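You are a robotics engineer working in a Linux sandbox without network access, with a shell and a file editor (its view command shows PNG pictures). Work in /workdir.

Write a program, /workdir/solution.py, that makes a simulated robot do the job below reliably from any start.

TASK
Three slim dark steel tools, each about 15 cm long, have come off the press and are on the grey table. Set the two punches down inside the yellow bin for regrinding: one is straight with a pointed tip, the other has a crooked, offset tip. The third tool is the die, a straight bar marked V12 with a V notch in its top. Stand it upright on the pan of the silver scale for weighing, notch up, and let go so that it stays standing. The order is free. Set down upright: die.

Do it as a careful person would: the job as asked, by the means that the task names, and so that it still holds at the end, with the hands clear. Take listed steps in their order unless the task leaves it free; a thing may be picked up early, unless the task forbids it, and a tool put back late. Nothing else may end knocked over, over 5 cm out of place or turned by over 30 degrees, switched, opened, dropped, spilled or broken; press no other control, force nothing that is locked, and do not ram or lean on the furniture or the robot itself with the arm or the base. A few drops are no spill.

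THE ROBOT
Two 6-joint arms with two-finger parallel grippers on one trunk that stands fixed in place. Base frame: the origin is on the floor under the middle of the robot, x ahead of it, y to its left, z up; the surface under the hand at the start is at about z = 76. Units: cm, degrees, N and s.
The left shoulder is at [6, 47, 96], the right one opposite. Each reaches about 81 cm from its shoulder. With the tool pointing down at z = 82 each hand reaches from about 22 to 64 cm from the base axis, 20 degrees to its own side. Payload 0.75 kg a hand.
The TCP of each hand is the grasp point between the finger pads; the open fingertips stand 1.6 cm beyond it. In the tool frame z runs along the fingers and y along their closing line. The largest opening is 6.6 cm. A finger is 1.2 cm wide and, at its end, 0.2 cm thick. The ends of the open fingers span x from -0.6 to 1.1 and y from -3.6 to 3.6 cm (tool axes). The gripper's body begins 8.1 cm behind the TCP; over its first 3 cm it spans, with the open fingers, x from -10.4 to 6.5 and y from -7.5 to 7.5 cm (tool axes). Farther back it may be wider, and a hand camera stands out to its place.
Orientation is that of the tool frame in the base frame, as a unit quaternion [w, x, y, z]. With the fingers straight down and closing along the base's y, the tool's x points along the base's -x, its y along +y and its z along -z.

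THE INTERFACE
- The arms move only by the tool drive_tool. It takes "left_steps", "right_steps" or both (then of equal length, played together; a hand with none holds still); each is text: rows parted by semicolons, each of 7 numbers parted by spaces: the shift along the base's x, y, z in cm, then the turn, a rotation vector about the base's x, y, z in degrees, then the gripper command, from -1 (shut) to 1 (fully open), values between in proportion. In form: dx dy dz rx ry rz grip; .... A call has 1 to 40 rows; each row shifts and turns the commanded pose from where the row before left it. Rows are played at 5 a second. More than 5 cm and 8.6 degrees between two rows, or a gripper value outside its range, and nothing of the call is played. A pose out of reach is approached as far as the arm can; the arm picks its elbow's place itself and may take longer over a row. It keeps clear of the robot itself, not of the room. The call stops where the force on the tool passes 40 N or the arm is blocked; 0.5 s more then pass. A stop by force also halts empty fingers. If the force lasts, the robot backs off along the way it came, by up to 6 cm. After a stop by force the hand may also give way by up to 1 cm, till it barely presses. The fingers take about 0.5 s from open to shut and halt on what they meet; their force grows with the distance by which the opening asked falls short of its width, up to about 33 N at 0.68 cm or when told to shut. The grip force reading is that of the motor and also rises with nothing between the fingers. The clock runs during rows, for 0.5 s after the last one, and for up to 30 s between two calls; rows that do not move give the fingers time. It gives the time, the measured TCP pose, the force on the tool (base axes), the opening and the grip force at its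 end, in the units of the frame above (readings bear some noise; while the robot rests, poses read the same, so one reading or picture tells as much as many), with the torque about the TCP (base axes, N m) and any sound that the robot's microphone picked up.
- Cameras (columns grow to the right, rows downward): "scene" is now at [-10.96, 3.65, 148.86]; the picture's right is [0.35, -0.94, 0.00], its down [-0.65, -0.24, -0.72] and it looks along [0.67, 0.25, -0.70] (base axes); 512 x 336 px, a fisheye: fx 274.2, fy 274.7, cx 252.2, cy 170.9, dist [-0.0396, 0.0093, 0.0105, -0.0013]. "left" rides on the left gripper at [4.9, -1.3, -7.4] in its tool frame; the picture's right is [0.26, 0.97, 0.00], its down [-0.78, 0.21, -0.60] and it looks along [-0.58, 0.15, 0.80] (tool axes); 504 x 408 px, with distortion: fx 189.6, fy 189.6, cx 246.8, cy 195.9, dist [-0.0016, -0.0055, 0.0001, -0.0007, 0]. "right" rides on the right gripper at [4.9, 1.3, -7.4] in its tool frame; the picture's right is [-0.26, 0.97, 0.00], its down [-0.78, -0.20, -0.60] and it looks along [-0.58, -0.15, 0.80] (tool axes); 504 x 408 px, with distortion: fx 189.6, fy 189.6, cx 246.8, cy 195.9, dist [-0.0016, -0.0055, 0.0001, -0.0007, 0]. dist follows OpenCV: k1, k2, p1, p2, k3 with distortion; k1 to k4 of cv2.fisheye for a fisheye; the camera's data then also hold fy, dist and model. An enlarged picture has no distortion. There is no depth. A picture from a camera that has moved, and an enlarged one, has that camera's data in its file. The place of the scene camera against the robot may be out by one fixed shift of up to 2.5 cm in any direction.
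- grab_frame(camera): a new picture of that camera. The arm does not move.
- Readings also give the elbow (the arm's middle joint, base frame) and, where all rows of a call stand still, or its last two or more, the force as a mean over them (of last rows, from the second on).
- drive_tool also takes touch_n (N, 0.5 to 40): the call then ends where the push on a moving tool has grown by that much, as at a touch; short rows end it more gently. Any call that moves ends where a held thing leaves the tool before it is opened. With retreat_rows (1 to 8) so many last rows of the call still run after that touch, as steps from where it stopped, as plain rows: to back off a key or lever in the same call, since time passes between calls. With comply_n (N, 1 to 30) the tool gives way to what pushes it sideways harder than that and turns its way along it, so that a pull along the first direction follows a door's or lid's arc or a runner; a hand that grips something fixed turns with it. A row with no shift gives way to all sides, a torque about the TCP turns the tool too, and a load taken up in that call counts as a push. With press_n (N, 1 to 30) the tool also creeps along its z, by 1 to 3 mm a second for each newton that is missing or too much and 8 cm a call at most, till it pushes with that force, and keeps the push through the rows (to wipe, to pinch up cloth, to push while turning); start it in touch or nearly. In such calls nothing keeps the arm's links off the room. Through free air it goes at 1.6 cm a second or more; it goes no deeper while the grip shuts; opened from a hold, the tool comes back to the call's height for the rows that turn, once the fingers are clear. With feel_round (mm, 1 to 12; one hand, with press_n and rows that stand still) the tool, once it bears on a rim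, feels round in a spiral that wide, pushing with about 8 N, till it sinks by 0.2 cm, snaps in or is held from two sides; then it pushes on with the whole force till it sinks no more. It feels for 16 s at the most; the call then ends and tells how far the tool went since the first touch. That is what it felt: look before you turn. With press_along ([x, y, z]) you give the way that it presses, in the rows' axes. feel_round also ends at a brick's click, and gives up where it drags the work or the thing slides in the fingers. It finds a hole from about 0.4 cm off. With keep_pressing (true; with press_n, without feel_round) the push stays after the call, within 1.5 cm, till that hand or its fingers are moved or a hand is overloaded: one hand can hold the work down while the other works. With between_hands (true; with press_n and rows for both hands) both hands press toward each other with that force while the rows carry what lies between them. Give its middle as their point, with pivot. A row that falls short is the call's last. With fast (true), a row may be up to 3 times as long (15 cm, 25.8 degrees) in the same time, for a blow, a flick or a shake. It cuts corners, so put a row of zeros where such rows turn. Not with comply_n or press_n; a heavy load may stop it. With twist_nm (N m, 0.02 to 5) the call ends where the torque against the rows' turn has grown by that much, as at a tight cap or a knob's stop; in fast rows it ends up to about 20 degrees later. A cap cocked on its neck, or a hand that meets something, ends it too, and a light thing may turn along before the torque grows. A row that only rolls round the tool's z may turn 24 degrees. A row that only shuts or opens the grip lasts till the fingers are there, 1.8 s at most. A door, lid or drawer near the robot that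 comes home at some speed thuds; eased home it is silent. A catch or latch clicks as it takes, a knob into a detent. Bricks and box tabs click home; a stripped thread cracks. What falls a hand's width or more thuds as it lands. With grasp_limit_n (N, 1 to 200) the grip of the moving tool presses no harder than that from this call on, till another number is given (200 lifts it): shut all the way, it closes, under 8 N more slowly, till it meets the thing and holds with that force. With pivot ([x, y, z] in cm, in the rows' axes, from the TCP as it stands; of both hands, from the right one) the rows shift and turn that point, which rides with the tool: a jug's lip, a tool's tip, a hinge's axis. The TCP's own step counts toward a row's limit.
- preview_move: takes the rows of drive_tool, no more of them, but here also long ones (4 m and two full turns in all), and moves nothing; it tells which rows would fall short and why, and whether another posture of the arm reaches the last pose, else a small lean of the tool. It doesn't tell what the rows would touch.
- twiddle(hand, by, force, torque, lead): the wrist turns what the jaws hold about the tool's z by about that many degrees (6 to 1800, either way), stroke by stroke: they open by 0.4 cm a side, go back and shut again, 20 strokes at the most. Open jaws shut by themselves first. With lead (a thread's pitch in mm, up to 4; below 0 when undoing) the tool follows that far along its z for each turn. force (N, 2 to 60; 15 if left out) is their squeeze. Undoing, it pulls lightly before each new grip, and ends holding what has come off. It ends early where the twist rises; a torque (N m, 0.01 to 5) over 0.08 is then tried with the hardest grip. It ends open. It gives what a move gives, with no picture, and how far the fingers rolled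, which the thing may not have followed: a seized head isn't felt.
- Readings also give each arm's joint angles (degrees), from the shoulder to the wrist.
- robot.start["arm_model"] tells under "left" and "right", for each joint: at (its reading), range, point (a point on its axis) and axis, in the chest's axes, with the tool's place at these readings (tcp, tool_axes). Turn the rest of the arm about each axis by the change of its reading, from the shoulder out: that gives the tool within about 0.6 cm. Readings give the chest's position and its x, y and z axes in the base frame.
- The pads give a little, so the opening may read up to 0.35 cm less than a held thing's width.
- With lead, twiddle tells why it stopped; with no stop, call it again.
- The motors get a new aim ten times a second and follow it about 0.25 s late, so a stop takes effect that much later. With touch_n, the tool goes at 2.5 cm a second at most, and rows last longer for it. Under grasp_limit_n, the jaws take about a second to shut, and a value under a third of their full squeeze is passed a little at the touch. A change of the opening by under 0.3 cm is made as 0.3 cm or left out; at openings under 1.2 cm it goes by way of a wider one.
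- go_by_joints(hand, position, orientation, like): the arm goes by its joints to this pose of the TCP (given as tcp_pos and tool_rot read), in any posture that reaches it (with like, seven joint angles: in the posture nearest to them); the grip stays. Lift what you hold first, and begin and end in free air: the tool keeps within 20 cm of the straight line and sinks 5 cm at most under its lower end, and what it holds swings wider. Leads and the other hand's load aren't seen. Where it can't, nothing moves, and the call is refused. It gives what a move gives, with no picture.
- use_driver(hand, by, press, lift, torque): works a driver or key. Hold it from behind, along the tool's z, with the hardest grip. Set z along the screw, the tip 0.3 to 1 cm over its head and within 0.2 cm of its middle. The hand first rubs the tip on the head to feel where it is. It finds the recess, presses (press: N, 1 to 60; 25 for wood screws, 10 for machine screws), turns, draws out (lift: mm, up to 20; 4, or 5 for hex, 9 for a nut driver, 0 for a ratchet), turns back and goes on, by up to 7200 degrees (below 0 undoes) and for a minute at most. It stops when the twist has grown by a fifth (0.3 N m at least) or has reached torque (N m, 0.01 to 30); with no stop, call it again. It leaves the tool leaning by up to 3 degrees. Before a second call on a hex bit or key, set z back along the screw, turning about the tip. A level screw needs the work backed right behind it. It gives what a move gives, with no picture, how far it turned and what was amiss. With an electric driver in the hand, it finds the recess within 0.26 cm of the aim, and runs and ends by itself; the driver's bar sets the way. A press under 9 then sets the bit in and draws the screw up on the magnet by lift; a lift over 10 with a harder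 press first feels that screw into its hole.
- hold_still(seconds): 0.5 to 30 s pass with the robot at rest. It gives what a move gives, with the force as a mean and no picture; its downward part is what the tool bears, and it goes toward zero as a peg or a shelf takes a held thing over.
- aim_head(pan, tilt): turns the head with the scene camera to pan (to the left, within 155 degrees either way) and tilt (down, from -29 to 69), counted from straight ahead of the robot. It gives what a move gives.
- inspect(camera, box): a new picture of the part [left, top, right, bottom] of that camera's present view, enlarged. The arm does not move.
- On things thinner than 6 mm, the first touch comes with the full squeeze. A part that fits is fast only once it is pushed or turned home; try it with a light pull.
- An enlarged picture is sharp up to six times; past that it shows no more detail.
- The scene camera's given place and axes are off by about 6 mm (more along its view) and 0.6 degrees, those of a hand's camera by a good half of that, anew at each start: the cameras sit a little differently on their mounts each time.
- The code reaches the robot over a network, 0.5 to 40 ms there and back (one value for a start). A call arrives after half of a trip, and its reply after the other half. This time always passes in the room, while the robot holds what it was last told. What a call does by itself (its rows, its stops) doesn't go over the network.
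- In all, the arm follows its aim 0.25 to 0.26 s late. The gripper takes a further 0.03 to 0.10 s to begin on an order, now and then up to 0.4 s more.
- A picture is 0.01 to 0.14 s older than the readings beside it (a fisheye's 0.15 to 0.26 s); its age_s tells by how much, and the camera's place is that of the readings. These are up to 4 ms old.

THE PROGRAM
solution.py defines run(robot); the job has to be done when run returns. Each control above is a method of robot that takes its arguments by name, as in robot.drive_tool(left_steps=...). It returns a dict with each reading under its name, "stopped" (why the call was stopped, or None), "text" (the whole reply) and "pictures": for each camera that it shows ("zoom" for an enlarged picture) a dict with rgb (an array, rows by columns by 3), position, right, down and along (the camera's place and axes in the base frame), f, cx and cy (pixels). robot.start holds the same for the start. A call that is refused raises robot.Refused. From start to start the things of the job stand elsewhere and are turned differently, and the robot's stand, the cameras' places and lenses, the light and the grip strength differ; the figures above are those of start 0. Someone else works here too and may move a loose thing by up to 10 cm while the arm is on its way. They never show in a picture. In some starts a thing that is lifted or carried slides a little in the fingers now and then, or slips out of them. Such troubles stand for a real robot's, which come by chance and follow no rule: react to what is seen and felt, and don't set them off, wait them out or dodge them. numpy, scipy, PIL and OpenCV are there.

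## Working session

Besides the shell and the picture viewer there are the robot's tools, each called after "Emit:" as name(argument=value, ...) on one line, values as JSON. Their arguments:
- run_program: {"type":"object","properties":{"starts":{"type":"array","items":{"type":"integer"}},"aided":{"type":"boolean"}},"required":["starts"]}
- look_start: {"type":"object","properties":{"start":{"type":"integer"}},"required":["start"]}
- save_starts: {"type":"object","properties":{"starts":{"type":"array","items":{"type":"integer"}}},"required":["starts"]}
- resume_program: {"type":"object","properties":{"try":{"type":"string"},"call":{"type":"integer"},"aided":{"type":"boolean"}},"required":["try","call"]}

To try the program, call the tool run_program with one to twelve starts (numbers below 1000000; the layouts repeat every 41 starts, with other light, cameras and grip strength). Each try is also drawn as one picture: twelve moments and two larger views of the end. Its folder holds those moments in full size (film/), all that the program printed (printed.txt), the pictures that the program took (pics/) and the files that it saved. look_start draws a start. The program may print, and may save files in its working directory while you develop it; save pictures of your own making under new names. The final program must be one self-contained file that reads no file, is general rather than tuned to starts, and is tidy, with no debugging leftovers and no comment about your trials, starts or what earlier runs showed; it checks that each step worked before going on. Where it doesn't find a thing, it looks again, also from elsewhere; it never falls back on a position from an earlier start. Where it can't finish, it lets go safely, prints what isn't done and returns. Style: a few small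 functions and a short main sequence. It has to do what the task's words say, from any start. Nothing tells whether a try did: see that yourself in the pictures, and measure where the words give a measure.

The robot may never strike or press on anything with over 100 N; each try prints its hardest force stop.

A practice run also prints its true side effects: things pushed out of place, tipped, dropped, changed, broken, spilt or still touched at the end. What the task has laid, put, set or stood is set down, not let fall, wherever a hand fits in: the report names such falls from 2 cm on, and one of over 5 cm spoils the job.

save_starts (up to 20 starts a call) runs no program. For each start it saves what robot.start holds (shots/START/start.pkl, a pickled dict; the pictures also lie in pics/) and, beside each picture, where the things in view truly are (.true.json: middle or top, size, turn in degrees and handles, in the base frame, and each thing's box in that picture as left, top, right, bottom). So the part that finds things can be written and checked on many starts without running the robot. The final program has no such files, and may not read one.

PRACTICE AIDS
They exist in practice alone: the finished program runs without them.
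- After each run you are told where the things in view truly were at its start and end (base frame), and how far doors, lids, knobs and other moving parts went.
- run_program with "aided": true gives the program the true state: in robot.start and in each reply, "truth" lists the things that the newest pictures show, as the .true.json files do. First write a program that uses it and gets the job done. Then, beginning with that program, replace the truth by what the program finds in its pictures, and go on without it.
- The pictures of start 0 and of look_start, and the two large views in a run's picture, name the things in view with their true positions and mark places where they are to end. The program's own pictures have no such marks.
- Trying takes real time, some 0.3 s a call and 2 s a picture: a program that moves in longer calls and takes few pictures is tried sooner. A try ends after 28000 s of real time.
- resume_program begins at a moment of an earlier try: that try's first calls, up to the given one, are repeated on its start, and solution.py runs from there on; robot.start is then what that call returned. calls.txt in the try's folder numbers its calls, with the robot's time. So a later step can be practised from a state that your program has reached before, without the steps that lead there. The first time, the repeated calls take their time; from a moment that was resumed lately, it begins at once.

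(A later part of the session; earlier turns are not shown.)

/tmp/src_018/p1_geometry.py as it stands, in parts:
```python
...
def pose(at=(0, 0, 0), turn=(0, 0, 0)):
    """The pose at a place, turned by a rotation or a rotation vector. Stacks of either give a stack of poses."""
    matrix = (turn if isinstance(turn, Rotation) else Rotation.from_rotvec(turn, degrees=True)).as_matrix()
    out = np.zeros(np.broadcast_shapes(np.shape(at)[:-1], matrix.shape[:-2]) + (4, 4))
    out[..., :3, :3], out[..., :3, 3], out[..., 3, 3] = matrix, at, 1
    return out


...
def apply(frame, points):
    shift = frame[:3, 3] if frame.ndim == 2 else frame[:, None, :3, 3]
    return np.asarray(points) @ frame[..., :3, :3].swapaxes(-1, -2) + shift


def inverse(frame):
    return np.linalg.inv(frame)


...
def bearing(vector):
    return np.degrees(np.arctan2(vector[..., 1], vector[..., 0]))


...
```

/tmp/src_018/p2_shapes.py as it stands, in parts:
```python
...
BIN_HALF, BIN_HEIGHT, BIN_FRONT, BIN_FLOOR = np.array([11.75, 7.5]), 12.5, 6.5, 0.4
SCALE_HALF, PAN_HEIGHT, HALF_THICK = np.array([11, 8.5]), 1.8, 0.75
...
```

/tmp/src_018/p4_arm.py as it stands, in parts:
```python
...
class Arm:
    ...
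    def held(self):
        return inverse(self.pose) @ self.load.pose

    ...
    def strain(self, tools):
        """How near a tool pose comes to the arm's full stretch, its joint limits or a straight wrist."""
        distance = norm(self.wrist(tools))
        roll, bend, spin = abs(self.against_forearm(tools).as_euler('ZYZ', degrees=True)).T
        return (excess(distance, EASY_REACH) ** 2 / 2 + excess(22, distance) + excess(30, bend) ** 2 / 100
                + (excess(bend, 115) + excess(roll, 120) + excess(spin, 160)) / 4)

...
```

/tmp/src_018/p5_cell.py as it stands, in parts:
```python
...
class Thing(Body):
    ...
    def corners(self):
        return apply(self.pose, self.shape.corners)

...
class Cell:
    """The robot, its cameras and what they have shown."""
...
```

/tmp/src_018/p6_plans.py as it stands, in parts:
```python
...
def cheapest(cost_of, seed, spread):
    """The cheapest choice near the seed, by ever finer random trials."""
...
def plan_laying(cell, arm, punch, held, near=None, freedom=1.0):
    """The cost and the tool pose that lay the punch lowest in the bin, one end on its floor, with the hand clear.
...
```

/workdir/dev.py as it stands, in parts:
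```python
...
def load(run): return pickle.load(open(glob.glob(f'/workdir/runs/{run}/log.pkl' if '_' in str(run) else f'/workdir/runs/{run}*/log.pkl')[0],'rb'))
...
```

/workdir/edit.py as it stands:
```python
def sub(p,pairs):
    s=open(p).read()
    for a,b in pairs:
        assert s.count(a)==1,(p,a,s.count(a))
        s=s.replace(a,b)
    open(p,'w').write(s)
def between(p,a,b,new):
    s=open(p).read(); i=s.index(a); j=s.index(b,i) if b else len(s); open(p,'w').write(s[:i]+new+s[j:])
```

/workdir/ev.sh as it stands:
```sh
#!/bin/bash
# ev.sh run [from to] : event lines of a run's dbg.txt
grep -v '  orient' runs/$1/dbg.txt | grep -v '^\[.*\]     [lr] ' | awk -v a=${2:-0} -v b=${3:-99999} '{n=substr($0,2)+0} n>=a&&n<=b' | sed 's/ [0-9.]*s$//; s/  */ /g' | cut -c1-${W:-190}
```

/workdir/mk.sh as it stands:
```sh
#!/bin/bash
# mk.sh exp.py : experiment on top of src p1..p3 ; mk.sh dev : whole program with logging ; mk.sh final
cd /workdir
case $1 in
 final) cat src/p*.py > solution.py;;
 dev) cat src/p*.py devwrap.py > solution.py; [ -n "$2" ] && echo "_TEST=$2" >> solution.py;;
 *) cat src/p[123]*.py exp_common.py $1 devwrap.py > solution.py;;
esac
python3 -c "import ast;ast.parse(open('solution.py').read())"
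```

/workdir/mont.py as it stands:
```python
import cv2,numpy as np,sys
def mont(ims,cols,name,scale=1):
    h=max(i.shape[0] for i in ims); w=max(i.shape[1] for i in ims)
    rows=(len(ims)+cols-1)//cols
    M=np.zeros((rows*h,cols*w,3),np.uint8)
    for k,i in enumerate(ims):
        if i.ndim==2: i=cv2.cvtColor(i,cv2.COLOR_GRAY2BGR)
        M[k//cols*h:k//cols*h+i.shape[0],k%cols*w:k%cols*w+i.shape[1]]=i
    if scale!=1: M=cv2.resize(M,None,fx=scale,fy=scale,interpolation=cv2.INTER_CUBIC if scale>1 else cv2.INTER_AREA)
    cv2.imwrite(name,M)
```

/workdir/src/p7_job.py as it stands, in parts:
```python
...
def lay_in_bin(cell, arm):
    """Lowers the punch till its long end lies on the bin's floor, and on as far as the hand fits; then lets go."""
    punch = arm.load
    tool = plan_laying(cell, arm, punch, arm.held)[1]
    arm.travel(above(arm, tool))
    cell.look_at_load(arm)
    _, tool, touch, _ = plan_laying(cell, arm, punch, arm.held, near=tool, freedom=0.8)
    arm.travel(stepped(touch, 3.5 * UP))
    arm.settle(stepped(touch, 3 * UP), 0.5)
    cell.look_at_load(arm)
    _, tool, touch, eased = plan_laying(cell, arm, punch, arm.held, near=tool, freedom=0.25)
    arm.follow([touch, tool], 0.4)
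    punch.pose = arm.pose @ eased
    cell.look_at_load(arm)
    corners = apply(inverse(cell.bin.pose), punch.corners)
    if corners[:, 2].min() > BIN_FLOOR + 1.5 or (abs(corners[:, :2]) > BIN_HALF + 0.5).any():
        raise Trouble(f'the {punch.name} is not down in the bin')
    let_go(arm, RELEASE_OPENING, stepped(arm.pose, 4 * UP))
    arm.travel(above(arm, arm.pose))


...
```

```bash
cd /workdir; for s in 018_start71 018_start58; do echo == $s; grep -v orient runs/$s/dbg.txt | tac | sed -n '/let_go *right/,/>> pick/p' | head -19 | tac | sed 's/ [0-9.]*s$//; s/  */ /g' | cut -c1-165; done
```

```text
== 018_start71
[151 218.3] r 3 d [0. 0. 0. 0. 0. 0.] at [ 29. -47.5 106.3] q [114. -2. 90. 0.] F [5. 1. 4.] w 5.4 0.1 
[152 226.4] r 37 d [ 4.9 45.7 -16.5 42.9 -10.4 92.4] at [34. -1.6 90.2] q [102. 63. 34. -92.] F [4. 2. 6.] w 5.4 0.1 
[156 226.4] look_at True 0.40 [0.4, 0.74] offset punch at [32.6 1.3 76.7] az -87 lean 90.0 low 76.00 | TRUE [32.7, 0.7, 76.7] yaw -7.0 tilt 90 low 76.0 [-0. -0.1 1.1
[157 229.7] r 8 d [-0.2 -0.2 -8.5 -2.6 -0.1 1.1] at [33.8 -2.1 81.4] q [ 104. 76. 30. -109.] F [ 1. -1. 5.] w 5.4 0.0 
[161 229.7] look_at True 0.61 [0.61, 0.74] offset punch at [32.5 1.3 76.7] az -87 lean 90.0 low 76.00 | TRUE [32.7, 0.7, 76.7] yaw -7.0 tilt 90 low 76.0 [0. 0.1 1.2 
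[162 232.3] r 4 d [-0.1 0. -2.5 0.1 -0.3 0.4] at [33.4 -2. 78.8] q [ 104. 82. 29. -117.] F [ 1. -2. 5.] w 5.4 0.0 
[163 235.6] r 18 d [ 0. 0. -2.7 0. 0. 0. ] at [33.3 -2.1 77.2] q [ 104. 85. 29. -121.] F [-2. -0. -1.] w 5.43 0.8 STOP stopped in row 14 (right hand): the force on t
[164 236.9] r 3 d [0. 0. 0. 0. 0. 0.] at [33.4 -2.2 77.2] q [ 104. 85. 29. -120.] F [ 1. 1. -1.] w 1.78 32.5 
[165 239.1] r 8 d [0. 0. 5.5 0. 0. 0. ] at [33.1 -2.6 80.8] q [ 104. 71. 30. -105.] F [ 8. 10. -15.] w 1.78 33.3 
[165 239.1] >> lay_in_bin right
[166 248.4] r 40 d [ -9.2 16.2 19. -8.4 -68.8 64.9] at [ 24.5 13.9 101.1] q [ 62. -16. 48. -93.] F [ -2. -14. -5.] w 1.78 33.1 
[167 250.9] r 10 d [ 1.5 5.1 0. 0.4 -26.7 34.2] at [ 25.6 19. 100.6] q [ 59. -1. 30. -148.] F [ -9. -26. -7.] w 1.76 32.8 
[172 250.9] look_at_load 0.74 0.73 [0.47, 0.7] offset punch at [26.1 20.8 97.6] az -53 lean 27.2 low 90.32 | TRUE [26.7, 20.0, 97.6] yaw -131.0 tilt 27 low 90.0 [ 0.
[173 254.6] r 7 d [ -1.9 -1.6 -10. -9.2 1.3 -7.1] at [24.1 17.6 91.6] q [ 66. -20. 29. -125.] F [0. 2. 1.] w 1.76 33.0 
[174 255.8] r 3 d [-0.3 -0.1 -1.2 -1.2 0.6 0.2] at [23.9 17.2 90. ] q [ 66. -20. 30. -125.] F [ -2. -10. -1.] w 1.76 33.0 
[178 255.8] look_at_load 0.58 0.57 [0.49, 0.31] offset punch at [24.3 18.4 86.6] az 132 lean 21.4 low 79.16 ax [ 16.8 -12.5] | TRUE [25.0, 17.5, 86.8] yaw -138.0 til
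[179 260.5] r 13 d [ 1.3 2. -2.8 1.6 -0.9 2. ] at [24.8 18.9 87. ] q [ 62. -18. 25. -129.] F [ -7. -27. -0.] w 1.76 32.7 
[183 260.5] look_at_load 0.60 0.60 [0.48, 0.42] offset punch at [25.7 20.3 83.7] az 136 lean 20.0 low 76.19 ax [ 12.7 -15. ] | TRUE [26.1, 19.4, 83.9] yaw -136.0 til
[183 260.5] >> let_go right 
== 018_start58
[138 207.4] r 3 d [0. 0. 0. 0. 0. 0.] at [ 29.6 -47.3 106.7] q [112. 1. 92. -2.] F [2. 1. 3.] w 5.36 0.1 
[139 213.8] r 29 d [ 7.4 30.5 -16.4 15.8 -6.3 90.6] at [ 36.8 -16.8 90.6] q [104. 18. 54. -64.] F [2. 3. 5.] w 5.36 0.0 
[143 213.8] look_at True 0.67 [0.67, 0.78] offset punch at [ 36.4 -14.3 76.7] az -89 lean 90.0 low 76.00 | TRUE [36.5, -14.0, 76.7] yaw -171.0 tilt 90 low 76.0 [-0.2
[144 216.9] r 8 d [ 0.8 -0.8 -8.1 1.6 -0.5 -0.6] at [ 37.6 -17.4 82.3] q [109. 26. 40. -74.] F [3. 3. 5.] w 5.36 0.0 
[148 216.9] look_at True 0.74 [0.74, 0.77] offset punch at [ 36.5 -14.2 76.7] az -89 lean 90.0 low 76.00 | TRUE [36.5, -14.0, 76.7] yaw -171.0 tilt 90 low 76.0 [-0.1
[149 219.4] r 4 d [ 0.1 0. -2.2 -0.7 0.2 -0.3] at [ 37.7 -17.5 80.2] q [110. 27. 37. -75.] F [3. 3. 5.] w 5.36 0.0 
[150 223.6] r 19 d [ 0. 0. -2.8 0. 0. 0. ] at [ 37.8 -17.6 78. ] q [110. 28. 34. -77.] F [-2. -2. 1.] w 5.33 0.0 STOP stopped in row 18 (right hand): the force on th
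[151 225.1] r 3 d [0. 0. 0. 0. 0. 0.] at [ 37.8 -17.5 78. ] q [110. 28. 34. -78.] F [1. 2. 0.] w 1.76 25.7 
[152 227.3] r 8 d [0. 0. 5.5 0. 0. 0. ] at [ 37.2 -18. 81.8] q [109. 23. 41. -71.] F [ -2. -1. -13.] w 1.76 26.2 
[152 227.3] >> lay_in_bin right
[153 236.3] r 40 d [ 3.9 23.6 19.3 -21.9 -58.8 85.3] at [ 41.7 6.1 101.8] q [ 55. -30. 56. -110.] F [ -6. -11. -4.] w 1.76 26.0 
[154 237.7] r 4 d [ 1.8 2.7 0. -0.8 -7.5 13.3] at [ 43.6 8.8 101.7] q [ 54. -28. 44. -124.] F [ -9. -14. -4.] w 1.76 26.4 
[159 237.7] look_at_load 0.66 0.68 [0.56, 0.57] offset punch at [43.9 9.1 96.9] az 115 lean 20.3 low 89.41 ax [18.9 -6.2] | TRUE [43.4, 9.3, 97.6] yaw -152.0 tilt 20
[160 242.7] r 11 d [-2.7 -2.2 -9.7 -9.3 2.7 -1. ] at [40.9 6.6 92.8] q [ 68. -35. 41. -117.] F [2. 5. 3.] w 1.76 26.3 
[161 243.6] r 2 d [-0.1 0.1 -0.9 -0.5 0.4 -0.3] at [40.9 6.6 91.5] q [ 68. -35. 41. -117.] F [-2. -6. 0.] w 1.76 25.5 
[166 243.6] look_at_load 0.58 0.59 [0.53, 0.24] offset punch at [40.8 5.6 87.7] az 111 lean 21.5 low 80.40 ax [20.3 5.4] | TRUE [40.6, 6.3, 87.3] yaw -155.0 tilt 22 
[167 249.3] r 16 d [ 1.9 1.7 -4.7 1.6 2.8 5.6] at [42.6 8.3 87.3] q [ 64. -27. 34. -126.] F [-12. -22. 2.] w 1.76 26.2 
[171 249.3] look_at_load 0.58 0.59 [0.55, 0.28] offset punch at [42.2 7.5 83.2] az 17 lean 31.6 low 76.24 | TRUE [41.7, 7.9, 83.3] yaw -147.0 tilt 33 low 76.3 [ 0. 0
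[171 249.3] >> let_go right 
```

```bash
cd /workdir; export OMP_NUM_THREADS=1 OPENBLAS_NUM_THREADS=1; cat > t28.py <<'E'
from dev import *
import sys
class R:
    def __init__(s,st): s.start=st
    def aim_head(s,**k): pass
    def grab_frame(s,**k): return s.start
def cell_at(run,look):
    c=Cell(R(pickle.load(open('shots/0/start.pkl','rb'))))
    for t in (*c.landmarks,c.die,*c.punches): t.pose=look['things'][t.name][0]
    for a in c.arms:
        a.reply,a.error,a.bias,load,a.opening=look['arms'][a.side]
        a.load=next((t for t in (c.die,*c.punches) if t.name==load),None)
    return c
if __name__=='__main__':
  for run in sys.argv[1:]:
    looks=pickle.load(open(run+'/looks.pkl','rb'))
    ks=[k for k in looks if k['name']=='look_at_load' and k['arms']['right'][3]=='offset punch']
    if not ks: continue
    c=cell_at(run,ks[1]); a=c.right; p=a.load; held=a.held
    s='%s bin %s %.0f slant %.0f|'%(run[5:],np.round(c.bin.pose[:2,3]),bearing(c.bin.pose[:3,0]),np.degrees(np.arcsin(abs(held[2,0]))))
    cost,tool,_,e=plan_laying(c,a,p,held,near=a.pose,freedom=.8); s+=' local %.1f z %.1f st %.1f'%(cost,(tool@e)[2,3]-76,a.strain(tool))
    cost,tool,_,e=plan_laying(c,a,p,held); s+=' global %.1f z %.1f'%(cost,(tool@e)[2,3]-76)
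    judge=partial(judge_laying,c,a,p,held); best=[]
    for h in range(0,360,45):
        x=cheapest(lambda ch:judge(ch)[0],np.r_[c.bin.pose[:2,3],h,0,0,30,0],np.r_[3,3,15,12,10,15,1]); k,T,H=judge(x[None]); best.append((k[0],(T[0]@H[0])[2,3]-76,x))
    b=min(best,key=lambda b:b[0]); print(s,'many %.1f z %.1f'%b[:2],np.round(b[2][2:6]),flush=True)
E
python3 t28.py runs/018* runs/019* | cut -c1-170 | head -24
```

```text
018_start39 bin [38.  3.] 37 slant 31| local 3.7 z 3.6 st 0.0 global 3.7 z 3.7 many 3.7 z 3.5 [192.   0.  -0.  13.]
018_start41 bin [37.  6.] 156 slant 18| local 6.3 z 6.0 st 0.0 global 6.2 z 5.9 many 6.2 z 5.8 [16. 29.  6. -8.]
018_start46 bin [35.  7.] -91 slant 27| local 5.0 z 4.8 st 0.0 global 4.2 z 3.8 many 5.0 z 4.6 [258. -19.  -1. -19.]
018_start50 bin [35.  5.] 174 slant 44| local 5.1 z 4.7 st 0.3 global 5.1 z 5.0 many 4.9 z 4.6 [ 6. 16.  0. -1.]
018_start58 bin [47.  8.] 5 slant 27| local 7.3 z 7.0 st 0.0 global 7.5 z 7.0 many 7.3 z 7.1 [219. -37.  -1.  -7.]
018_start64 bin [39. 10.] -85 slant 16| local 5.7 z 5.6 st 0.0 global 5.6 z 5.4 many 5.6 z 5.4 [ 81.  33.   0. -14.]
018_start67 bin [31. 13.] -86 slant 44| local 5.0 z 4.3 st 0.3 global 4.9 z 4.4 many 5.3 z 4.5 [81. 18. -1.  1.]
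018_start69 bin [36.  5.] -5 slant 20| local 4.1 z 3.7 st 0.0 global 4.0 z 3.7 many 3.9 z 3.1 [175.  -5.  -6.   1.]
018_start71 bin [31. 18.] 10 slant 49| local 8.9 z 8.0 st 0.5 global 8.8 z 8.0 many 8.8 z 8.0 [226. -40. -15.  11.]
019_start42 bin [43. 10.] -88 slant 15| local 6.5 z 6.4 st 0.0 global 6.4 z 6.3 many 6.4 z 6.2 [259. -40.   0.  10.]
019_start45 bin [34. 10.] -88 slant 44| local 4.3 z 4.2 st 0.0 global 4.4 z 4.3 many 4.5 z 4.3 [70. 17. -0.  1.]
019_start47 bin [34.  2.] 14 slant 28| local 3.9 z 3.8 st 0.0 global 4.0 z 3.9 many 3.9 z 3.8 [-19.   3.   1.   4.]
019_start52 bin [36.  7.] 11 slant 4| local 4.8 z 4.5 st 0.1 global 5.0 z 5.0 many 4.8 z 4.7 [45. 28. -6.  4.]
019_start54 bin [42.  8.] -98 slant 26| local 5.7 z 5.4 st 0.1 global 5.7 z 5.4 many 5.7 z 5.4 [262. -31.   2.  22.]
019_start60 bin [31.  3.] 177 slant 38| local 3.8 z 3.6 st 0.0 global 3.8 z 3.6 many 3.9 z 3.6 [157.  -1.  -0.  18.]
019_start63 bin [31.  9.] -8 slant 26| local 6.4 z 6.0 st 0.0 global 6.4 z 5.9 many 6.1 z 5.6 [28. 31.  4. 20.]
019_start65 bin [38.  5.] -169 slant 41| local 5.1 z 4.6 st 0.4 global 5.3 z 4.7 many 5.4 z 4.7 [ 4. 11.  1.  1.]
```

```bash
cd /workdir; python3 - <<'E'
from edit import *
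sub('src/p7_job.py',[("""    corners = apply(inverse(cell.bin.pose), punch.corners)
    if corners[:, 2].min() > BIN_FLOOR + 1.5 or (abs(corners[:, :2]) > BIN_HALF + 0.5).any():
""","""    corners, atop_other_punch = apply(inverse(cell.bin.pose), punch.corners), BIN_FLOOR + 2 * HALF_THICK
    if corners[:, 2].min() > atop_other_punch + 0.9 or (abs(corners[:, :2]) > BIN_HALF + 0.5).any():
""")])
E
W=165 ./ev.sh 019_start52 | sed -n '7,36p'
```

```text
[ 31 9.5] >> pick right die 
[ 38 47.7] look_at True 0.77 [0.77, 0.7] die at [ 44.3 -19.8 83.5] az -70 lean 0.0 low 76.00 ax [-0. 0.] | TRUE [44.3, -20.0, 83.5] yaw -164.0 tilt 0 low 76.0 [ 0. 0
[ 43 51.3] look_at True 0.84 [0.84, 0.67] die at [ 44.3 -19.9 83.5] az -72 lean 0.0 low 75.99 ax [-0. 0.] | TRUE [44.3, -20.0, 83.5] yaw -164.0 tilt 0 low 76.0 [-0. 
[ 47 59.6] >> stand_on_pan right
[ 47 59.6] >> swing_plumb right
[ 47 59.6] >> carry_to_pan right left
[ 48 61.6] !! TROUBLE the die left the fingers
[ 48 61.6] !! TROUBLE the die left the fingers
[ 48 61.6] >> die_on_pan die
[ 65 71.9] search_for True 0.86 die at [ 43.2 -20. 83.5] az -69 lean 0.0 low 76.00 ax [-0. 0.] | TRUE [42.8, -20.4, 83.5] yaw -164.0 tilt 0 low 76.0
[ 65 71.9] >> pick right die 
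[ 73 93.3] look_at True 0.81 [0.81, 0.61] die at [ 42.9 -20.3 83.5] az -69 lean 0.0 low 76.00 ax [-0. 0.] | TRUE [42.8, -20.4, 83.5] yaw -164.0 tilt 0 low 76.0 [ 0.1
[ 80 97.8] look_at True 0.79 [0.79, 0.64] die at [ 42.8 -20.4 83.5] az -71 lean 0.0 low 76.00 ax [-0. 0.] | TRUE [42.8, -20.4, 83.5] yaw -164.0 tilt 0 low 76.0 [ 0. 
[ 83 105.3] >> stand_on_pan right
[ 83 105.3] >> swing_plumb right
[ 83 105.3] >> carry_to_pan right left
[ 94 119.8] look_at_load 0.80 0.63 [0.77, 0.64, 0.63] die at [ 65.4 -19.7 90.8] az -3 lean 6.4 low 83.32 ax [ 6.4 -0.3] | TRUE [64.6, -20.0, 90.9] yaw -92.0 tilt 6 l
[100 126.5] look_at_load 0.84 0.75 [0.78, 0.7, 0.63] die at [ 67.7 -19.9 88.2] az -3 lean 0.2 low 80.72 ax [-0.1 -0.1] | TRUE [67.0, -20.1, 88.2] yaw -91.0 tilt 1 lo
[106 130.5] look_at_load 0.86 0.79 [0.78, 0.71, 0.67] die at [ 67.6 -19.9 86.3] az -3 lean 0.5 low 78.77 ax [-0.5 -0. ] | TRUE [67.0, -20.1, 86.3] yaw -91.0 tilt 1 l
[112 133.5] look_at_load 0.87 0.82 [0.78, 0.74, 0.66] die at [ 67.5 -19.9 85.3] az -3 lean 0.4 low 77.76 ax [-0.3 0.3] | TRUE [66.9, -20.1, 85.3] yaw -91.0 tilt 1 lo
[113 135.8] >> let_go right 
[115 140.0] >> die_on_pan die
[131 148.0] search_for True 0.76 die at [ 67.1 -19.9 85.3] az -2 lean 0.0 low 77.80 ax [-0. 0.] | TRUE [67.0, -20.1, 85.3] yaw -91.0 tilt 0 low 77.8
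[131 148.0] >> pick left straight punch 
[138 167.7] look_at True 0.69 [0.69] straight punch at [36.1 26.4 76.7] az 90 lean 90.0 low 76.00 | TRUE [36.0, 26.0, 76.7] yaw -90.0 tilt 90 low 76.0 [-0.1 0.1 -0.3
[143 171.4] look_at True 0.74 [0.74, 0.73] straight punch at [36.5 26.3 76.7] az 90 lean 90.0 low 76.00 | TRUE [36.0, 26.0, 76.7] yaw -90.0 tilt 90 low 76.0 [-0.3 -0
[149 177.7] look_at True 0.73 [0.73, 0.75] straight punch at [36.8 26.3 76.7] az 91 lean 90.0 low 76.00 | TRUE [36.0, 26.0, 76.7] yaw -90.0 tilt 90 low 76.0 [-0.2 -0
[151 182.3] >> lay_in_bin left
[157 199.2] look_at_load 0.77 0.78 [0.77, 0.0] straight punch at [38.7 5.2 97.3] az -166 lean 51.9 low 91.90 | TRUE [38.5, 4.7, 97.3] yaw -170.0 tilt 127 low 92.0 [ 
[165 205.5] look_at_load 0.73 0.73 [0.72, 0.17] straight punch at [37.6 7.7 85.6] az -152 lean 43.0 low 79.30 | TRUE [37.6, 7.4, 85.6] yaw -151.0 tilt 136 low 79.4 [
```

```bash
cd /workdir; cp -r src /tmp/src_020; ./mk.sh dev "{'die':(4,11),'straight punch':(5,13),'offset punch':(5,13)}"
```

```text
(no output)
```

Emit:
run_program(starts=[48,51,56,59,62,68,73,75], aided=true)

```text
start 48: the program ran to its end; ended at 458 s after 328 calls; force stops 0; side effects: none; picture: runs/020_start48/film.png
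truly, at the start (base frame, cm): straight punch middle [36.0, 31.0, 76.7], turned -90.0 degrees; parts bin middle [35.5, 6.9, 82.2], turned 111.0 degrees; offset punch middle [31.5, -14.0, 76.7], turned -171.0 degrees; bending die middle [36.6, -15.9, 83.5], turned 143.0 degrees; parts scale pan top [64.8, -15.0, 77.8], turned -90.0 degrees; parts scale tare button middle [54.4, -20.5, 77.9], slid to -0.0 (shut 0.0, open 0.2); bend key middle [54.5, -35.0, 84.3], slid to -0.0 (shut 0.0, open 0.5)
truly, at the end (base frame, cm): straight punch middle [34.9, 6.7, 77.1], turned -93.0 degrees; parts bin middle [35.5, 6.9, 82.2], turned 111.0 degrees; offset punch middle [36.3, 3.4, 77.1], turned -82.0 degrees; bending die middle [64.3, -14.0, 85.3], turned 38.0 degrees; parts scale pan top [64.8, -15.0, 77.8], turned -90.0 degrees; bend key middle [54.5, -35.0, 84.3], slid to -0.0 (shut 0.0, open 0.5); belt run key middle [54.5, -42.0, 84.3], slid to -0.0 (shut 0.0, open 0.5); microfibre cloth middle [35.7, -49.2, 76.3], its own corners [[24.8, -37.9, 76.3], [24.3, -59.4, 76.4], [45.9, -60.0, 76.3], [46.5, -38.6, 76.4]], 100% lying open; belt stop key middle [54.5, -49.0, 84.3], slid to -0.0 (shut 0.0, open 0.5); control switch middle [63.2, -35.0, 84.7], turned to 45.0 degrees (shut -45.0, open 45.0); angle bracket middle [56.8, 42.0, 78.7], turned -87.0 degrees; angle dial middle [63.2, -43.5, 84.7], turned to -50.0 degrees (shut -50.0, open 50.0); gauge slider middle [70.7, 14.7, 92.0], slid to 0.0 (shut 0.0, open 9.8)
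truly, parts that move: parts scale tare button slides from 0 (shut) to 2 (open) mm: -0 at the start, -0 to -0 on the way, -0 at the end; bend key slides from 0 (shut) to 5 (open) mm: -0 at the start, -0 to -0 on the way, -0 at the end; control switch turns from -45 (shut) to 45 (open) degrees: 45 at the start, 45 to 45 on the way, 45 at the end; belt stop key slides from 0 (shut) to 5 (open) mm: -0 at the start, -0 to -0 on the way, -0 at the end; angle dial turns from -50 (shut) to 50 (open) degrees: -50 at the start, -50 to -50 on the way, -50 at the end; gauge slider slides from 0 (shut) to 98 (open) mm: 0 at the start, 0 to 0 on the way, 0 at the end; belt run key slides from 0 (shut) to 5 (open) mm: -0 at the start, -0 to -0 on the way, -0 at the end; regrip switch turns from -45 (shut) to 45 (open) degrees: -45 at the start, -45 to -45 on the way, -45 at the end
the die left the fingers
the straight punch left the fingers
the offset punch left the fingers

start 51: the program ran to its end; ended at 745 s after 607 calls; force stops 17, the hardest at 40 N; side effects: die12 tipped; picture: runs/020_start51/film.png
truly, at the start (base frame, cm): straight punch middle [36.0, 31.0, 76.7], turned -90.0 degrees; parts bin middle [34.5, 13.1, 82.2], turned -88.0 degrees; offset punch middle [31.5, -14.0, 76.7], turned -171.0 degrees; bending die middle [42.3, -16.0, 83.5], turned 105.0 degrees; parts scale pan top [64.8, -15.0, 77.8], turned -90.0 degrees
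truly, at the end (base frame, cm): straight punch middle [35.3, 13.6, 77.1], turned 163.0 degrees; parts bin middle [34.5, 13.1, 82.2], turned -88.0 degrees; offset punch middle [37.0, 9.8, 77.1], turned -44.0 degrees; bending die middle [67.9, -14.6, 78.5], turned -178.0 degrees; parts scale pan top [64.8, -15.0, 77.8], turned -90.0 degrees; bend key middle [54.5, -35.0, 84.3], slid to -0.0 (shut 0.0, open 0.5); belt run key middle [54.5, -42.0, 84.3], slid to -0.0 (shut 0.0, open 0.5); parts scale tare button middle [54.4, -20.5, 77.9], slid to -0.0 (shut 0.0, open 0.2); microfibre cloth middle [35.7, -49.2, 76.3], its own corners [[24.9, -37.9, 76.3], [24.3, -59.4, 76.4], [45.9, -60.1, 76.3], [46.4, -38.7, 76.4]], 100% lying open; belt stop key middle [54.5, -49.0, 84.3], slid to -0.0 (shut 0.0, open 0.5); control switch middle [63.2, -35.0, 84.7], turned to 45.0 degrees (shut -45.0, open 45.0); angle dial middle [63.2, -43.5, 84.7], turned to -50.0 degrees (shut -50.0, open 50.0); angle bracket middle [56.8, 42.0, 78.7], turned -87.0 degrees; gauge slider middle [70.7, 14.6, 92.0], slid to 0.0 (shut 0.0, open 9.8); counter reset key middle [54.5, -56.0, 84.3], slid to -0.0 (shut 0.0, open 0.5); parts scale middle [63.0, -15.0, 76.9], turned -90.0 degrees
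truly, parts that move: belt stop key slides from 0 (shut) to 5 (open) mm: -0 at the start, -0 to -0 on the way, -0 at the end; control switch turns from -45 (shut) to 45 (open) degrees: 45 at the start, 45 to 45 on the way, 45 at the end; angle dial turns from -50 (shut) to 50 (open) degrees: -50 at the start, -50 to -50 on the way, -50 at the end; gauge slider slides from 0 (shut) to 98 (open) mm: 0 at the start, 0 to 0 on the way, 0 at the end; bend key slides from 0 (shut) to 5 (open) mm: -0 at the start, -0 to -0 on the way, -0 at the end; parts scale tare button slides from 0 (shut) to 2 (open) mm: -0 at the start, -0 to -0 on the way, -0 at the end; belt run key slides from 0 (shut) to 5 (open) mm: -0 at the start, -0 to -0 on the way, -0 at the end; regrip switch turns from -45 (shut) to 45 (open) degrees: -45 at the start, -45 to -45 on the way, -45 at the end
the die left the fingers
the right hand does not get down
the right hand does not get down
the right hand does not get down
the right arm was stopped on its way
the right arm was stopped on its way
the right arm was stopped on its way
the right arm was stopped on its way
the straight punch left the fingers
the offset punch left the fingers
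no hand can get at the die
no hand can get at the die
no hand can get at the die
no hand can get at the die
no hand can get at the die
no hand can get at the die
no hand can get at the die
no hand can get at the die
Not done: the die is not seen in its place.

start 56: the program ran to its end; ended at 608 s after 464 calls; force stops 0; side effects: sash was dropped, not set down; punch was dropped, not set down; picture: runs/020_start56/film.png
truly, at the start (base frame, cm): straight punch middle [36.0, 36.0, 76.7], turned -90.0 degrees; parts bin middle [39.9, 12.8, 82.2], turned -97.0 degrees; offset punch middle [31.5, -9.0, 76.7], turned -171.0 degrees; bending die middle [46.5, -17.8, 83.5], turned 161.0 degrees; parts scale pan top [64.8, -10.0, 77.8], turned -90.0 degrees; gauge slider middle [70.7, 19.6, 92.0], slid to 0.0 (shut 0.0, open 9.8); parts scale tare button middle [54.4, -15.5, 77.9], slid to -0.0 (shut 0.0, open 0.2); bend key middle [54.5, -30.0, 84.3], slid to -0.0 (shut 0.0, open 0.5); height gauge middle [65.8, 16.7, 85.8], turned -90.0 degrees; sanding block middle [65.0, 35.5, 77.5], turned -2.0 degrees; angle bracket middle [56.8, 47.0, 78.7], turned -87.0 degrees
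truly, at the end (base frame, cm): straight punch middle [39.5, 12.6, 77.1], turned 66.0 degrees; parts bin middle [39.9, 12.7, 82.2], turned -97.0 degrees; offset punch middle [37.6, 12.0, 78.6], turned -103.0 degrees; bending die middle [59.4, -10.5, 85.3], turned 121.0 degrees; parts scale pan top [64.8, -10.0, 77.8], turned -90.0 degrees; belt run key middle [54.5, -37.0, 84.3], slid to -0.0 (shut 0.0, open 0.5); microfibre cloth middle [35.7, -44.2, 76.3], its own corners [[24.8, -32.9, 76.3], [24.3, -54.4, 76.4], [45.9, -55.0, 76.3], [46.4, -33.6, 76.4]], 100% lying open; belt stop key middle [54.5, -44.0, 84.3], slid to -0.0 (shut 0.0, open 0.5); parts scale tare button middle [54.4, -15.5, 77.9], slid to -0.0 (shut 0.0, open 0.2); control switch middle [63.2, -30.0, 84.7], turned to 45.0 degrees (shut -45.0, open 45.0); angle dial middle [63.2, -38.5, 84.7], turned to -50.0 degrees (shut -50.0, open 50.0); counter reset key middle [54.5, -51.0, 84.3], slid to -0.0 (shut 0.0, open 0.5); gauge slider middle [70.7, 19.6, 92.0], slid to 0.0 (shut 0.0, open 9.8); regrip switch middle [63.2, -47.0, 84.7], turned to -45.0 degrees (shut -45.0, open 45.0)
truly, parts that move: gauge slider slides from 0 (shut) to 98 (open) mm: 0 at the start, 0 to 0 on the way, 0 at the end; parts scale tare button slides from 0 (shut) to 2 (open) mm: -0 at the start, -0 to -0 on the way, -0 at the end; bend key slides from 0 (shut) to 5 (open) mm: -0 at the start, -0 to -0 on the way, -0 at the end; belt run key slides from 0 (shut) to 5 (open) mm: -0 at the start, -0 to -0 on the way, -0 at the end; control switch turns from -45 (shut) to 45 (open) degrees: 45 at the start, 45 to 45 on the way, 45 at the end; angle dial turns from -50 (shut) to 50 (open) degrees: -50 at the start, -50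 to -50 on the way, -50 at the end; belt stop key slides from 0 (shut) to 5 (open) mm: -0 at the start, -0 to -0 on the way, -0 at the end; counter reset key slides from 0 (shut) to 5 (open) mm: -0 at the start, -0 to -0 on the way, -0 at the end
the die left the fingers
the straight punch has been moved
the straight punch left the fingers
the straight punch left the fingers
the offset punch left the fingers
the offset punch left the fingers
the offset punch left the fingers

start 59: the program ran to its end; ended at 451 s after 323 calls; force stops 0; side effects: sash was dropped, not set down; picture: runs/020_start59/film.png
truly, at the start (base frame, cm): straight punch middle [36.0, 36.0, 76.7], turned -90.0 degrees; parts bin middle [35.9, 12.3, 82.2], turned 174.0 degrees; offset punch middle [31.5, -9.0, 76.7], turned -171.0 degrees; bending die middle [37.1, -6.2, 83.5], turned -90.0 degrees; parts scale pan top [64.8, -10.0, 77.8], turned -90.0 degrees; parts scale tare button middle [54.4, -15.5, 77.9], slid to -0.0 (shut 0.0, open 0.2); gauge slider middle [70.7, 19.6, 92.0], slid to 0.0 (shut 0.0, open 9.8); bend key middle [54.5, -30.0, 84.3], slid to -0.0 (shut 0.0, open 0.5)
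truly, at the end (base frame, cm): straight punch middle [35.2, 11.5, 77.1], turned 108.0 degrees; parts bin middle [35.9, 12.2, 82.2], turned 174.0 degrees; offset punch middle [40.0, 9.3, 77.1], turned -19.0 degrees; bending die middle [64.8, -11.0, 85.3], turned -49.0 degrees; parts scale pan top [64.8, -10.0, 77.8], turned -90.0 degrees; belt run key middle [54.5, -37.0, 84.3], slid to -0.0 (shut 0.0, open 0.5); microfibre cloth middle [35.7, -44.2, 76.3], its own corners [[24.8, -32.9, 76.3], [24.3, -54.4, 76.4], [45.9, -55.0, 76.3], [46.4, -33.6, 76.4]], 100% lying open; belt stop key middle [54.5, -44.0, 84.3], slid to -0.0 (shut 0.0, open 0.5); parts scale tare button middle [54.4, -15.5, 77.9], slid to -0.0 (shut 0.0, open 0.2); control switch middle [63.2, -30.0, 84.7], turned to 45.0 degrees (shut -45.0, open 45.0); counter reset key middle [54.5, -51.0, 84.3], slid to -0.0 (shut 0.0, open 0.5); gauge slider middle [70.7, 19.6, 92.0], slid to 0.0 (shut 0.0, open 9.8)
truly, parts that move: parts scale tare button slides from 0 (shut) to 2 (open) mm: -0 at the start, -0 to -0 on the way, -0 at the end; gauge slider slides from 0 (shut) to 98 (open) mm: 0 at the start, 0 to 0 on the way, 0 at the end; bend key slides from 0 (shut) to 5 (open) mm: -0 at the start, -0 to -0 on the way, -0 at the end; belt stop key slides from 0 (shut) to 5 (open) mm: -0 at the start, -0 to -0 on the way, -0 at the end; control switch turns from -45 (shut) to 45 (open) degrees: 45 at the start, 45 to 45 on the way, 45 at the end; angle dial turns from -50 (shut) to 50 (open) degrees: -50 at the start, -50 to -50 on the way, -50 at the end; counter reset key slides from 0 (shut) to 5 (open) mm: -0 at the start, -0 to -0 on the way, -0 at the end; belt run key slides from 0 (shut)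 to 5 (open) mm: -0 at the start, -0 to -0 on the way, -0 at the end
the die left the fingers
the straight punch left the fingers
the offset punch left the fingers
the offset punch left the fingers

start 62: the program ran to its end; ended at 600 s after 412 calls; force stops 0; side effects: none; picture: runs/020_start62/film.png
truly, at the start (base frame, cm): straight punch middle [41.0, 31.0, 76.7], turned -90.0 degrees; parts bin middle [40.1, 7.2, 82.2], turned 174.0 degrees; offset punch middle [36.5, -14.0, 76.7], turned -171.0 degrees; bending die middle [48.8, -21.2, 83.5], turned -90.0 degrees; parts scale pan top [69.8, -15.0, 77.8], turned -90.0 degrees
truly, at the end (base frame, cm): straight punch middle [41.0, 7.6, 77.1], turned 166.0 degrees; parts bin middle [40.1, 7.2, 82.2], turned 174.0 degrees; offset punch middle [37.0, 6.2, 78.0], turned -8.0 degrees; bending die middle [68.1, -16.1, 85.3], turned -58.0 degrees; parts scale pan top [69.8, -15.0, 77.8], turned -90.0 degrees; microfibre cloth middle [40.7, -49.2, 76.3], its own corners [[29.8, -37.9, 76.3], [29.3, -59.4, 76.4], [50.9, -60.0, 76.3], [51.5, -38.6, 76.4]], 100% lying open; belt run key middle [59.5, -42.0, 84.3], slid to -0.0 (shut 0.0, open 0.5); parts scale tare button middle [59.4, -20.5, 77.9], slid to -0.0 (shut 0.0, open 0.2); belt stop key middle [59.5, -49.0, 84.3], slid to -0.0 (shut 0.0, open 0.5)
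truly, parts that move: bend key slides from 0 (shut) to 5 (open) mm: -0 at the start, -0 to -0 on the way, -0 at the end; parts scale tare button slides from 0 (shut) to 2 (open) mm: -0 at the start, -0 to -0 on the way, -0 at the end; control switch turns from -45 (shut) to 45 (open) degrees: 45 at the start, 45 to 45 on the way, 45 at the end; belt stop key slides from 0 (shut) to 5 (open) mm: -0 at the start, -0 to -0 on the way, -0 at the end; belt run key slides from 0 (shut) to 5 (open) mm: -0 at the start, -0 to -0 on the way, -0 at the end; angle dial turns from -50 (shut) to 50 (open) degrees: -50 at the start, -50 to -50 on the way, -50 at the end; counter reset key slides from 0 (shut) to 5 (open) mm: -0 at the start, -0 to -0 on the way, -0 at the end; regrip switch turns from -45 (shut) to 45 (open) degrees: -45 at the start, -45 to -45 on the way, -45 at the end
the die left the fingers
the straight punch left the fingers
the offset punch is not where it was
the offset punch left the fingers
the offset punch left the fingers

start 68: the program ran to its end; ended at 445 s after 330 calls; force stops 0; side effects: none; picture: runs/020_start68/film.png
truly, at the start (base frame, cm): straight punch middle [36.0, 26.0, 76.7], turned -90.0 degrees; parts bin middle [35.4, 4.8, 82.2], turned 86.0 degrees; offset punch middle [31.5, -19.0, 76.7], turned -171.0 degrees; bending die middle [44.9, -25.0, 83.5], turned 106.0 degrees; parts scale pan top [64.8, -20.0, 77.8], turned -90.0 degrees; bend key middle [54.5, -40.0, 84.3], slid to -0.0 (shut 0.0, open 0.5); control switch middle [63.2, -40.0, 84.7], turned to 45.0 degrees (shut -45.0, open 45.0); parts scale middle [63.0, -20.0, 76.9], turned -90.0 degrees; microfibre cloth middle [35.7,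 -54.2, 76.3], its own corners [[24.8, -42.9, 76.3], [24.3, -64.4, 76.4], [45.9, -65.0, 76.3], [46.5, -43.6, 76.4]], 100% lying open; angle dial middle [63.2, -48.5, 84.7], turned to -50.0 degrees (shut -50.0, open 50.0); gauge slider middle [70.7, 9.7, 92.0], slid to 0.0 (shut 0.0, open 9.8)
truly, at the end (base frame, cm): straight punch middle [35.6, 4.5, 77.1], turned 46.0 degrees; parts bin middle [35.4, 4.8, 82.2], turned 86.0 degrees; offset punch middle [36.9, 4.0, 78.6], turned 60.0 degrees; bending die middle [62.0, -21.8, 85.3], turned 112.0 degrees; parts scale pan top [64.8, -20.0, 77.8], turned -90.0 degrees; bend key middle [54.5, -40.0, 84.3], slid to -0.0 (shut 0.0, open 0.5); belt run key middle [54.5, -47.0, 84.3], slid to -0.0 (shut 0.0, open 0.5); microfibre cloth middle [35.7, -54.2, 76.3], its own corners [[24.8, -42.9, 76.3], [24.3, -64.4, 76.4], [45.9, -65.0, 76.3], [46.5, -43.6, 76.4]], 100% lying open; control switch middle [63.2, -40.0, 84.7], turned to 45.0 degrees (shut -45.0, open 45.0); angle bracket middle [56.8, 37.0, 78.7], turned -87.0 degrees; belt stop key middle [54.5, -54.0, 84.3], slid to -0.0 (shut 0.0, open 0.5); parts scale middle [63.0, -20.0, 76.9], turned -90.0 degrees
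truly, parts that move: bend key slides from 0 (shut) to 5 (open) mm: -0 at the start, -0 to -0 on the way, -0 at the end; control switch turns from -45 (shut) to 45 (open) degrees: 45 at the start, 45 to 45 on the way, 45 at the end; angle dial turns from -50 (shut) to 50 (open) degrees: -50 at the start, -50 to -50 on the way, -50 at the end; gauge slider slides from 0 (shut) to 98 (open) mm: 0 at the start, 0 to 0 on the way, 0 at the end; parts scale tare button slides from 0 (shut) to 2 (open) mm: -0 at the start, -0 to -0 on the way, -0 at the end; belt run key slides from 0 (shut) to 5 (open) mm: -0 at the start, -0 to -0 on the way, -0 at the end; belt stop key slides from 0 (shut) to 5 (open) mm: -0 at the start, -0 to -0 on the way, -0 at the end; regrip switch turns from -45 (shut) to 45 (open) degrees: -45 at the start, -45 to -45 on the way, -45 at the end
the die left the fingers
the straight punch left the fingers
the offset punch left the fingers

start 73: the program ran to its end; ended at 518 s after 393 calls; force stops 0; side effects: none; picture: runs/020_start73/film.png
truly, at the start (base frame, cm): straight punch middle [36.0, 36.0, 76.7], turned -90.0 degrees; parts bin middle [39.8, 10.2, 82.2], turned 79.0 degrees; offset punch middle [31.5, -9.0, 76.7], turned -171.0 degrees; bending die middle [36.4, -21.7, 83.5], turned -106.0 degrees; parts scale pan top [64.8, -10.0, 77.8], turned -90.0 degrees; parts scale tare button middle [54.4, -15.5, 77.9], slid to -0.0 (shut 0.0, open 0.2); bend key middle [54.5, -30.0, 84.3], slid to -0.0 (shut 0.0, open 0.5)
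truly, at the end (base frame, cm): straight punch middle [41.6, 9.8, 77.1], turned -118.0 degrees; parts bin middle [39.8, 10.2, 82.2], turned 79.0 degrees; offset punch middle [40.8, 13.8, 77.1], turned 36.0 degrees; bending die middle [61.7, -10.5, 85.3], turned 126.0 degrees; parts scale pan top [64.8, -10.0, 77.8], turned -90.0 degrees; belt run key middle [54.5, -37.0, 84.3], slid to -0.0 (shut 0.0, open 0.5); microfibre cloth middle [35.7, -44.2, 76.3], its own corners [[24.8, -32.9, 76.3], [24.3, -54.4, 76.4], [45.9, -55.0, 76.3], [46.5, -33.6, 76.4]], 100% lying open; belt stop key middle [54.5, -44.0, 84.3], slid to -0.0 (shut 0.0, open 0.5); parts scale tare button middle [54.4, -15.5, 77.9], slid to -0.0 (shut 0.0, open 0.2); control switch middle [63.2, -30.0, 84.7], turned to 45.0 degrees (shut -45.0, open 45.0); angle dial middle [63.2, -38.5, 84.7], turned to -50.0 degrees (shut -50.0, open 50.0); counter reset key middle [54.5, -51.0, 84.3], slid to -0.0 (shut 0.0, open 0.5); gauge slider middle [70.7, 19.7, 92.0], slid to 0.0 (shut 0.0, open 9.8)
truly, parts that move: parts scale tare button slides from 0 (shut) to 2 (open) mm: -0 at the start, -0 to -0 on the way, -0 at the end; bend key slides from 0 (shut) to 5 (open) mm: -0 at the start, -0 to -0 on the way, -0 at the end; belt run key slides from 0 (shut) to 5 (open) mm: -0 at the start, -0 to -0 on the way, -0 at the end; control switch turns from -45 (shut) to 45 (open) degrees: 45 at the start, 45 to 45 on the way, 45 at the end; angle dial turns from -50 (shut) to 50 (open) degrees: -50 at the start, -50 to -50 on the way, -50 at the end; counter reset key slides from 0 (shut) to 5 (open) mm: -0 at the start, -0 to -0 on the way, -0 at the end; regrip switch turns from -45 (shut) to 45 (open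) degrees: -45 at the start, -45 to -45 on the way, -45 at the end; gauge slider slides from 0 (shut) to 98 (open) mm: 0 at the start, 0 to 0 on the way, 0 at the end
the die left the fingers
the straight punch left the fingers
the offset punch left the fingers
the offset punch left the fingers

start 75: the program ran to its end; ended at 802 s after 640 calls; force stops 0; side effects: none; picture: runs/020_start75/film.png
truly, at the start (base frame, cm): straight punch middle [36.0, 31.0, 76.7], turned -90.0 degrees; parts bin middle [40.0, 11.1, 82.2], turned 73.0 degrees; offset punch middle [31.5, -14.0, 76.7], turned -171.0 degrees; bending die middle [46.3, -13.3, 83.5], turned -144.0 degrees; parts scale pan top [64.8, -15.0, 77.8], turned -90.0 degrees; parts scale tare button middle [54.4, -20.5, 77.9], slid to -0.0 (shut 0.0, open 0.2); gauge slider middle [70.7, 14.6, 92.0], slid to 0.0 (shut 0.0, open 9.8); bend key middle [54.5, -35.0, 84.3], slid to -0.0 (shut 0.0, open 0.5)
truly, at the end (base frame, cm): straight punch middle [41.6, 11.8, 77.1], turned 46.0 degrees; parts bin middle [40.0, 11.1, 82.2], turned 73.0 degrees; offset punch middle [40.7, 13.5, 78.6], turned 57.0 degrees; bending die middle [62.6, -16.8, 85.3], turned -152.0 degrees; parts scale pan top [64.8, -15.0, 77.8], turned -90.0 degrees; bend key middle [54.5, -35.0, 84.3], slid to -0.0 (shut 0.0, open 0.5); belt run key middle [54.5, -42.0, 84.3], slid to -0.0 (shut 0.0, open 0.5); parts scale tare button middle [54.4, -20.5, 77.9], slid to -0.0 (shut 0.0, open 0.2); microfibre cloth middle [35.7, -49.2, 76.3], its own corners [[24.8, -37.9, 76.3], [24.3, -59.4, 76.4], [45.9, -60.0, 76.3], [46.4, -38.6, 76.4]], 100% lying open; belt stop key middle [54.5, -49.0, 84.3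], slid to -0.0 (shut 0.0, open 0.5); control switch middle [63.2, -35.0, 84.7], turned to 45.0 degrees (shut -45.0, open 45.0); angle dial middle [63.2, -43.5, 84.7], turned to -50.0 degrees (shut -50.0, open 50.0); angle bracket middle [56.8, 42.0, 78.7], turned -87.0 degrees; gauge slider middle [70.7, 14.6, 92.0], slid to 0.0 (shut 0.0, open 9.8)
truly, parts that move: parts scale tare button slides from 0 (shut) to 2 (open) mm: -0 at the start, -0 to -0 on the way, -0 at the end; gauge slider slides from 0 (shut) to 98 (open) mm: 0 at the start, 0 to 0 on the way, 0 at the end; bend key slides from 0 (shut) to 5 (open) mm: -0 at the start, -0 to -0 on the way, -0 at the end; belt stop key slides from 0 (shut) to 5 (open) mm: -0 at the start, -0 to -0 on the way, -0 at the end; control switch turns from -45 (shut) to 45 (open) degrees: 45 at the start, 45 to 45 on the way, 45 at the end; angle dial turns from -50 (shut) to 50 (open) degrees: -50 at the start, -50 to -50 on the way, -50 at the end; belt run key slides from 0 (shut) to 5 (open) mm: -0 at the start, -0 to -0 on the way, -0 at the end; regrip switch turns from -45 (shut) to 45 (open) degrees: -45 at the start, -45 to -45 on the way, -45 at the end
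the die left the fingers
the die left the fingers
the die left the fingers
the die left the fingers
the die left the fingers
the die left the fingers
the straight punch left the fingers
the offset punch is not where it was
the offset punch left the fingers
```

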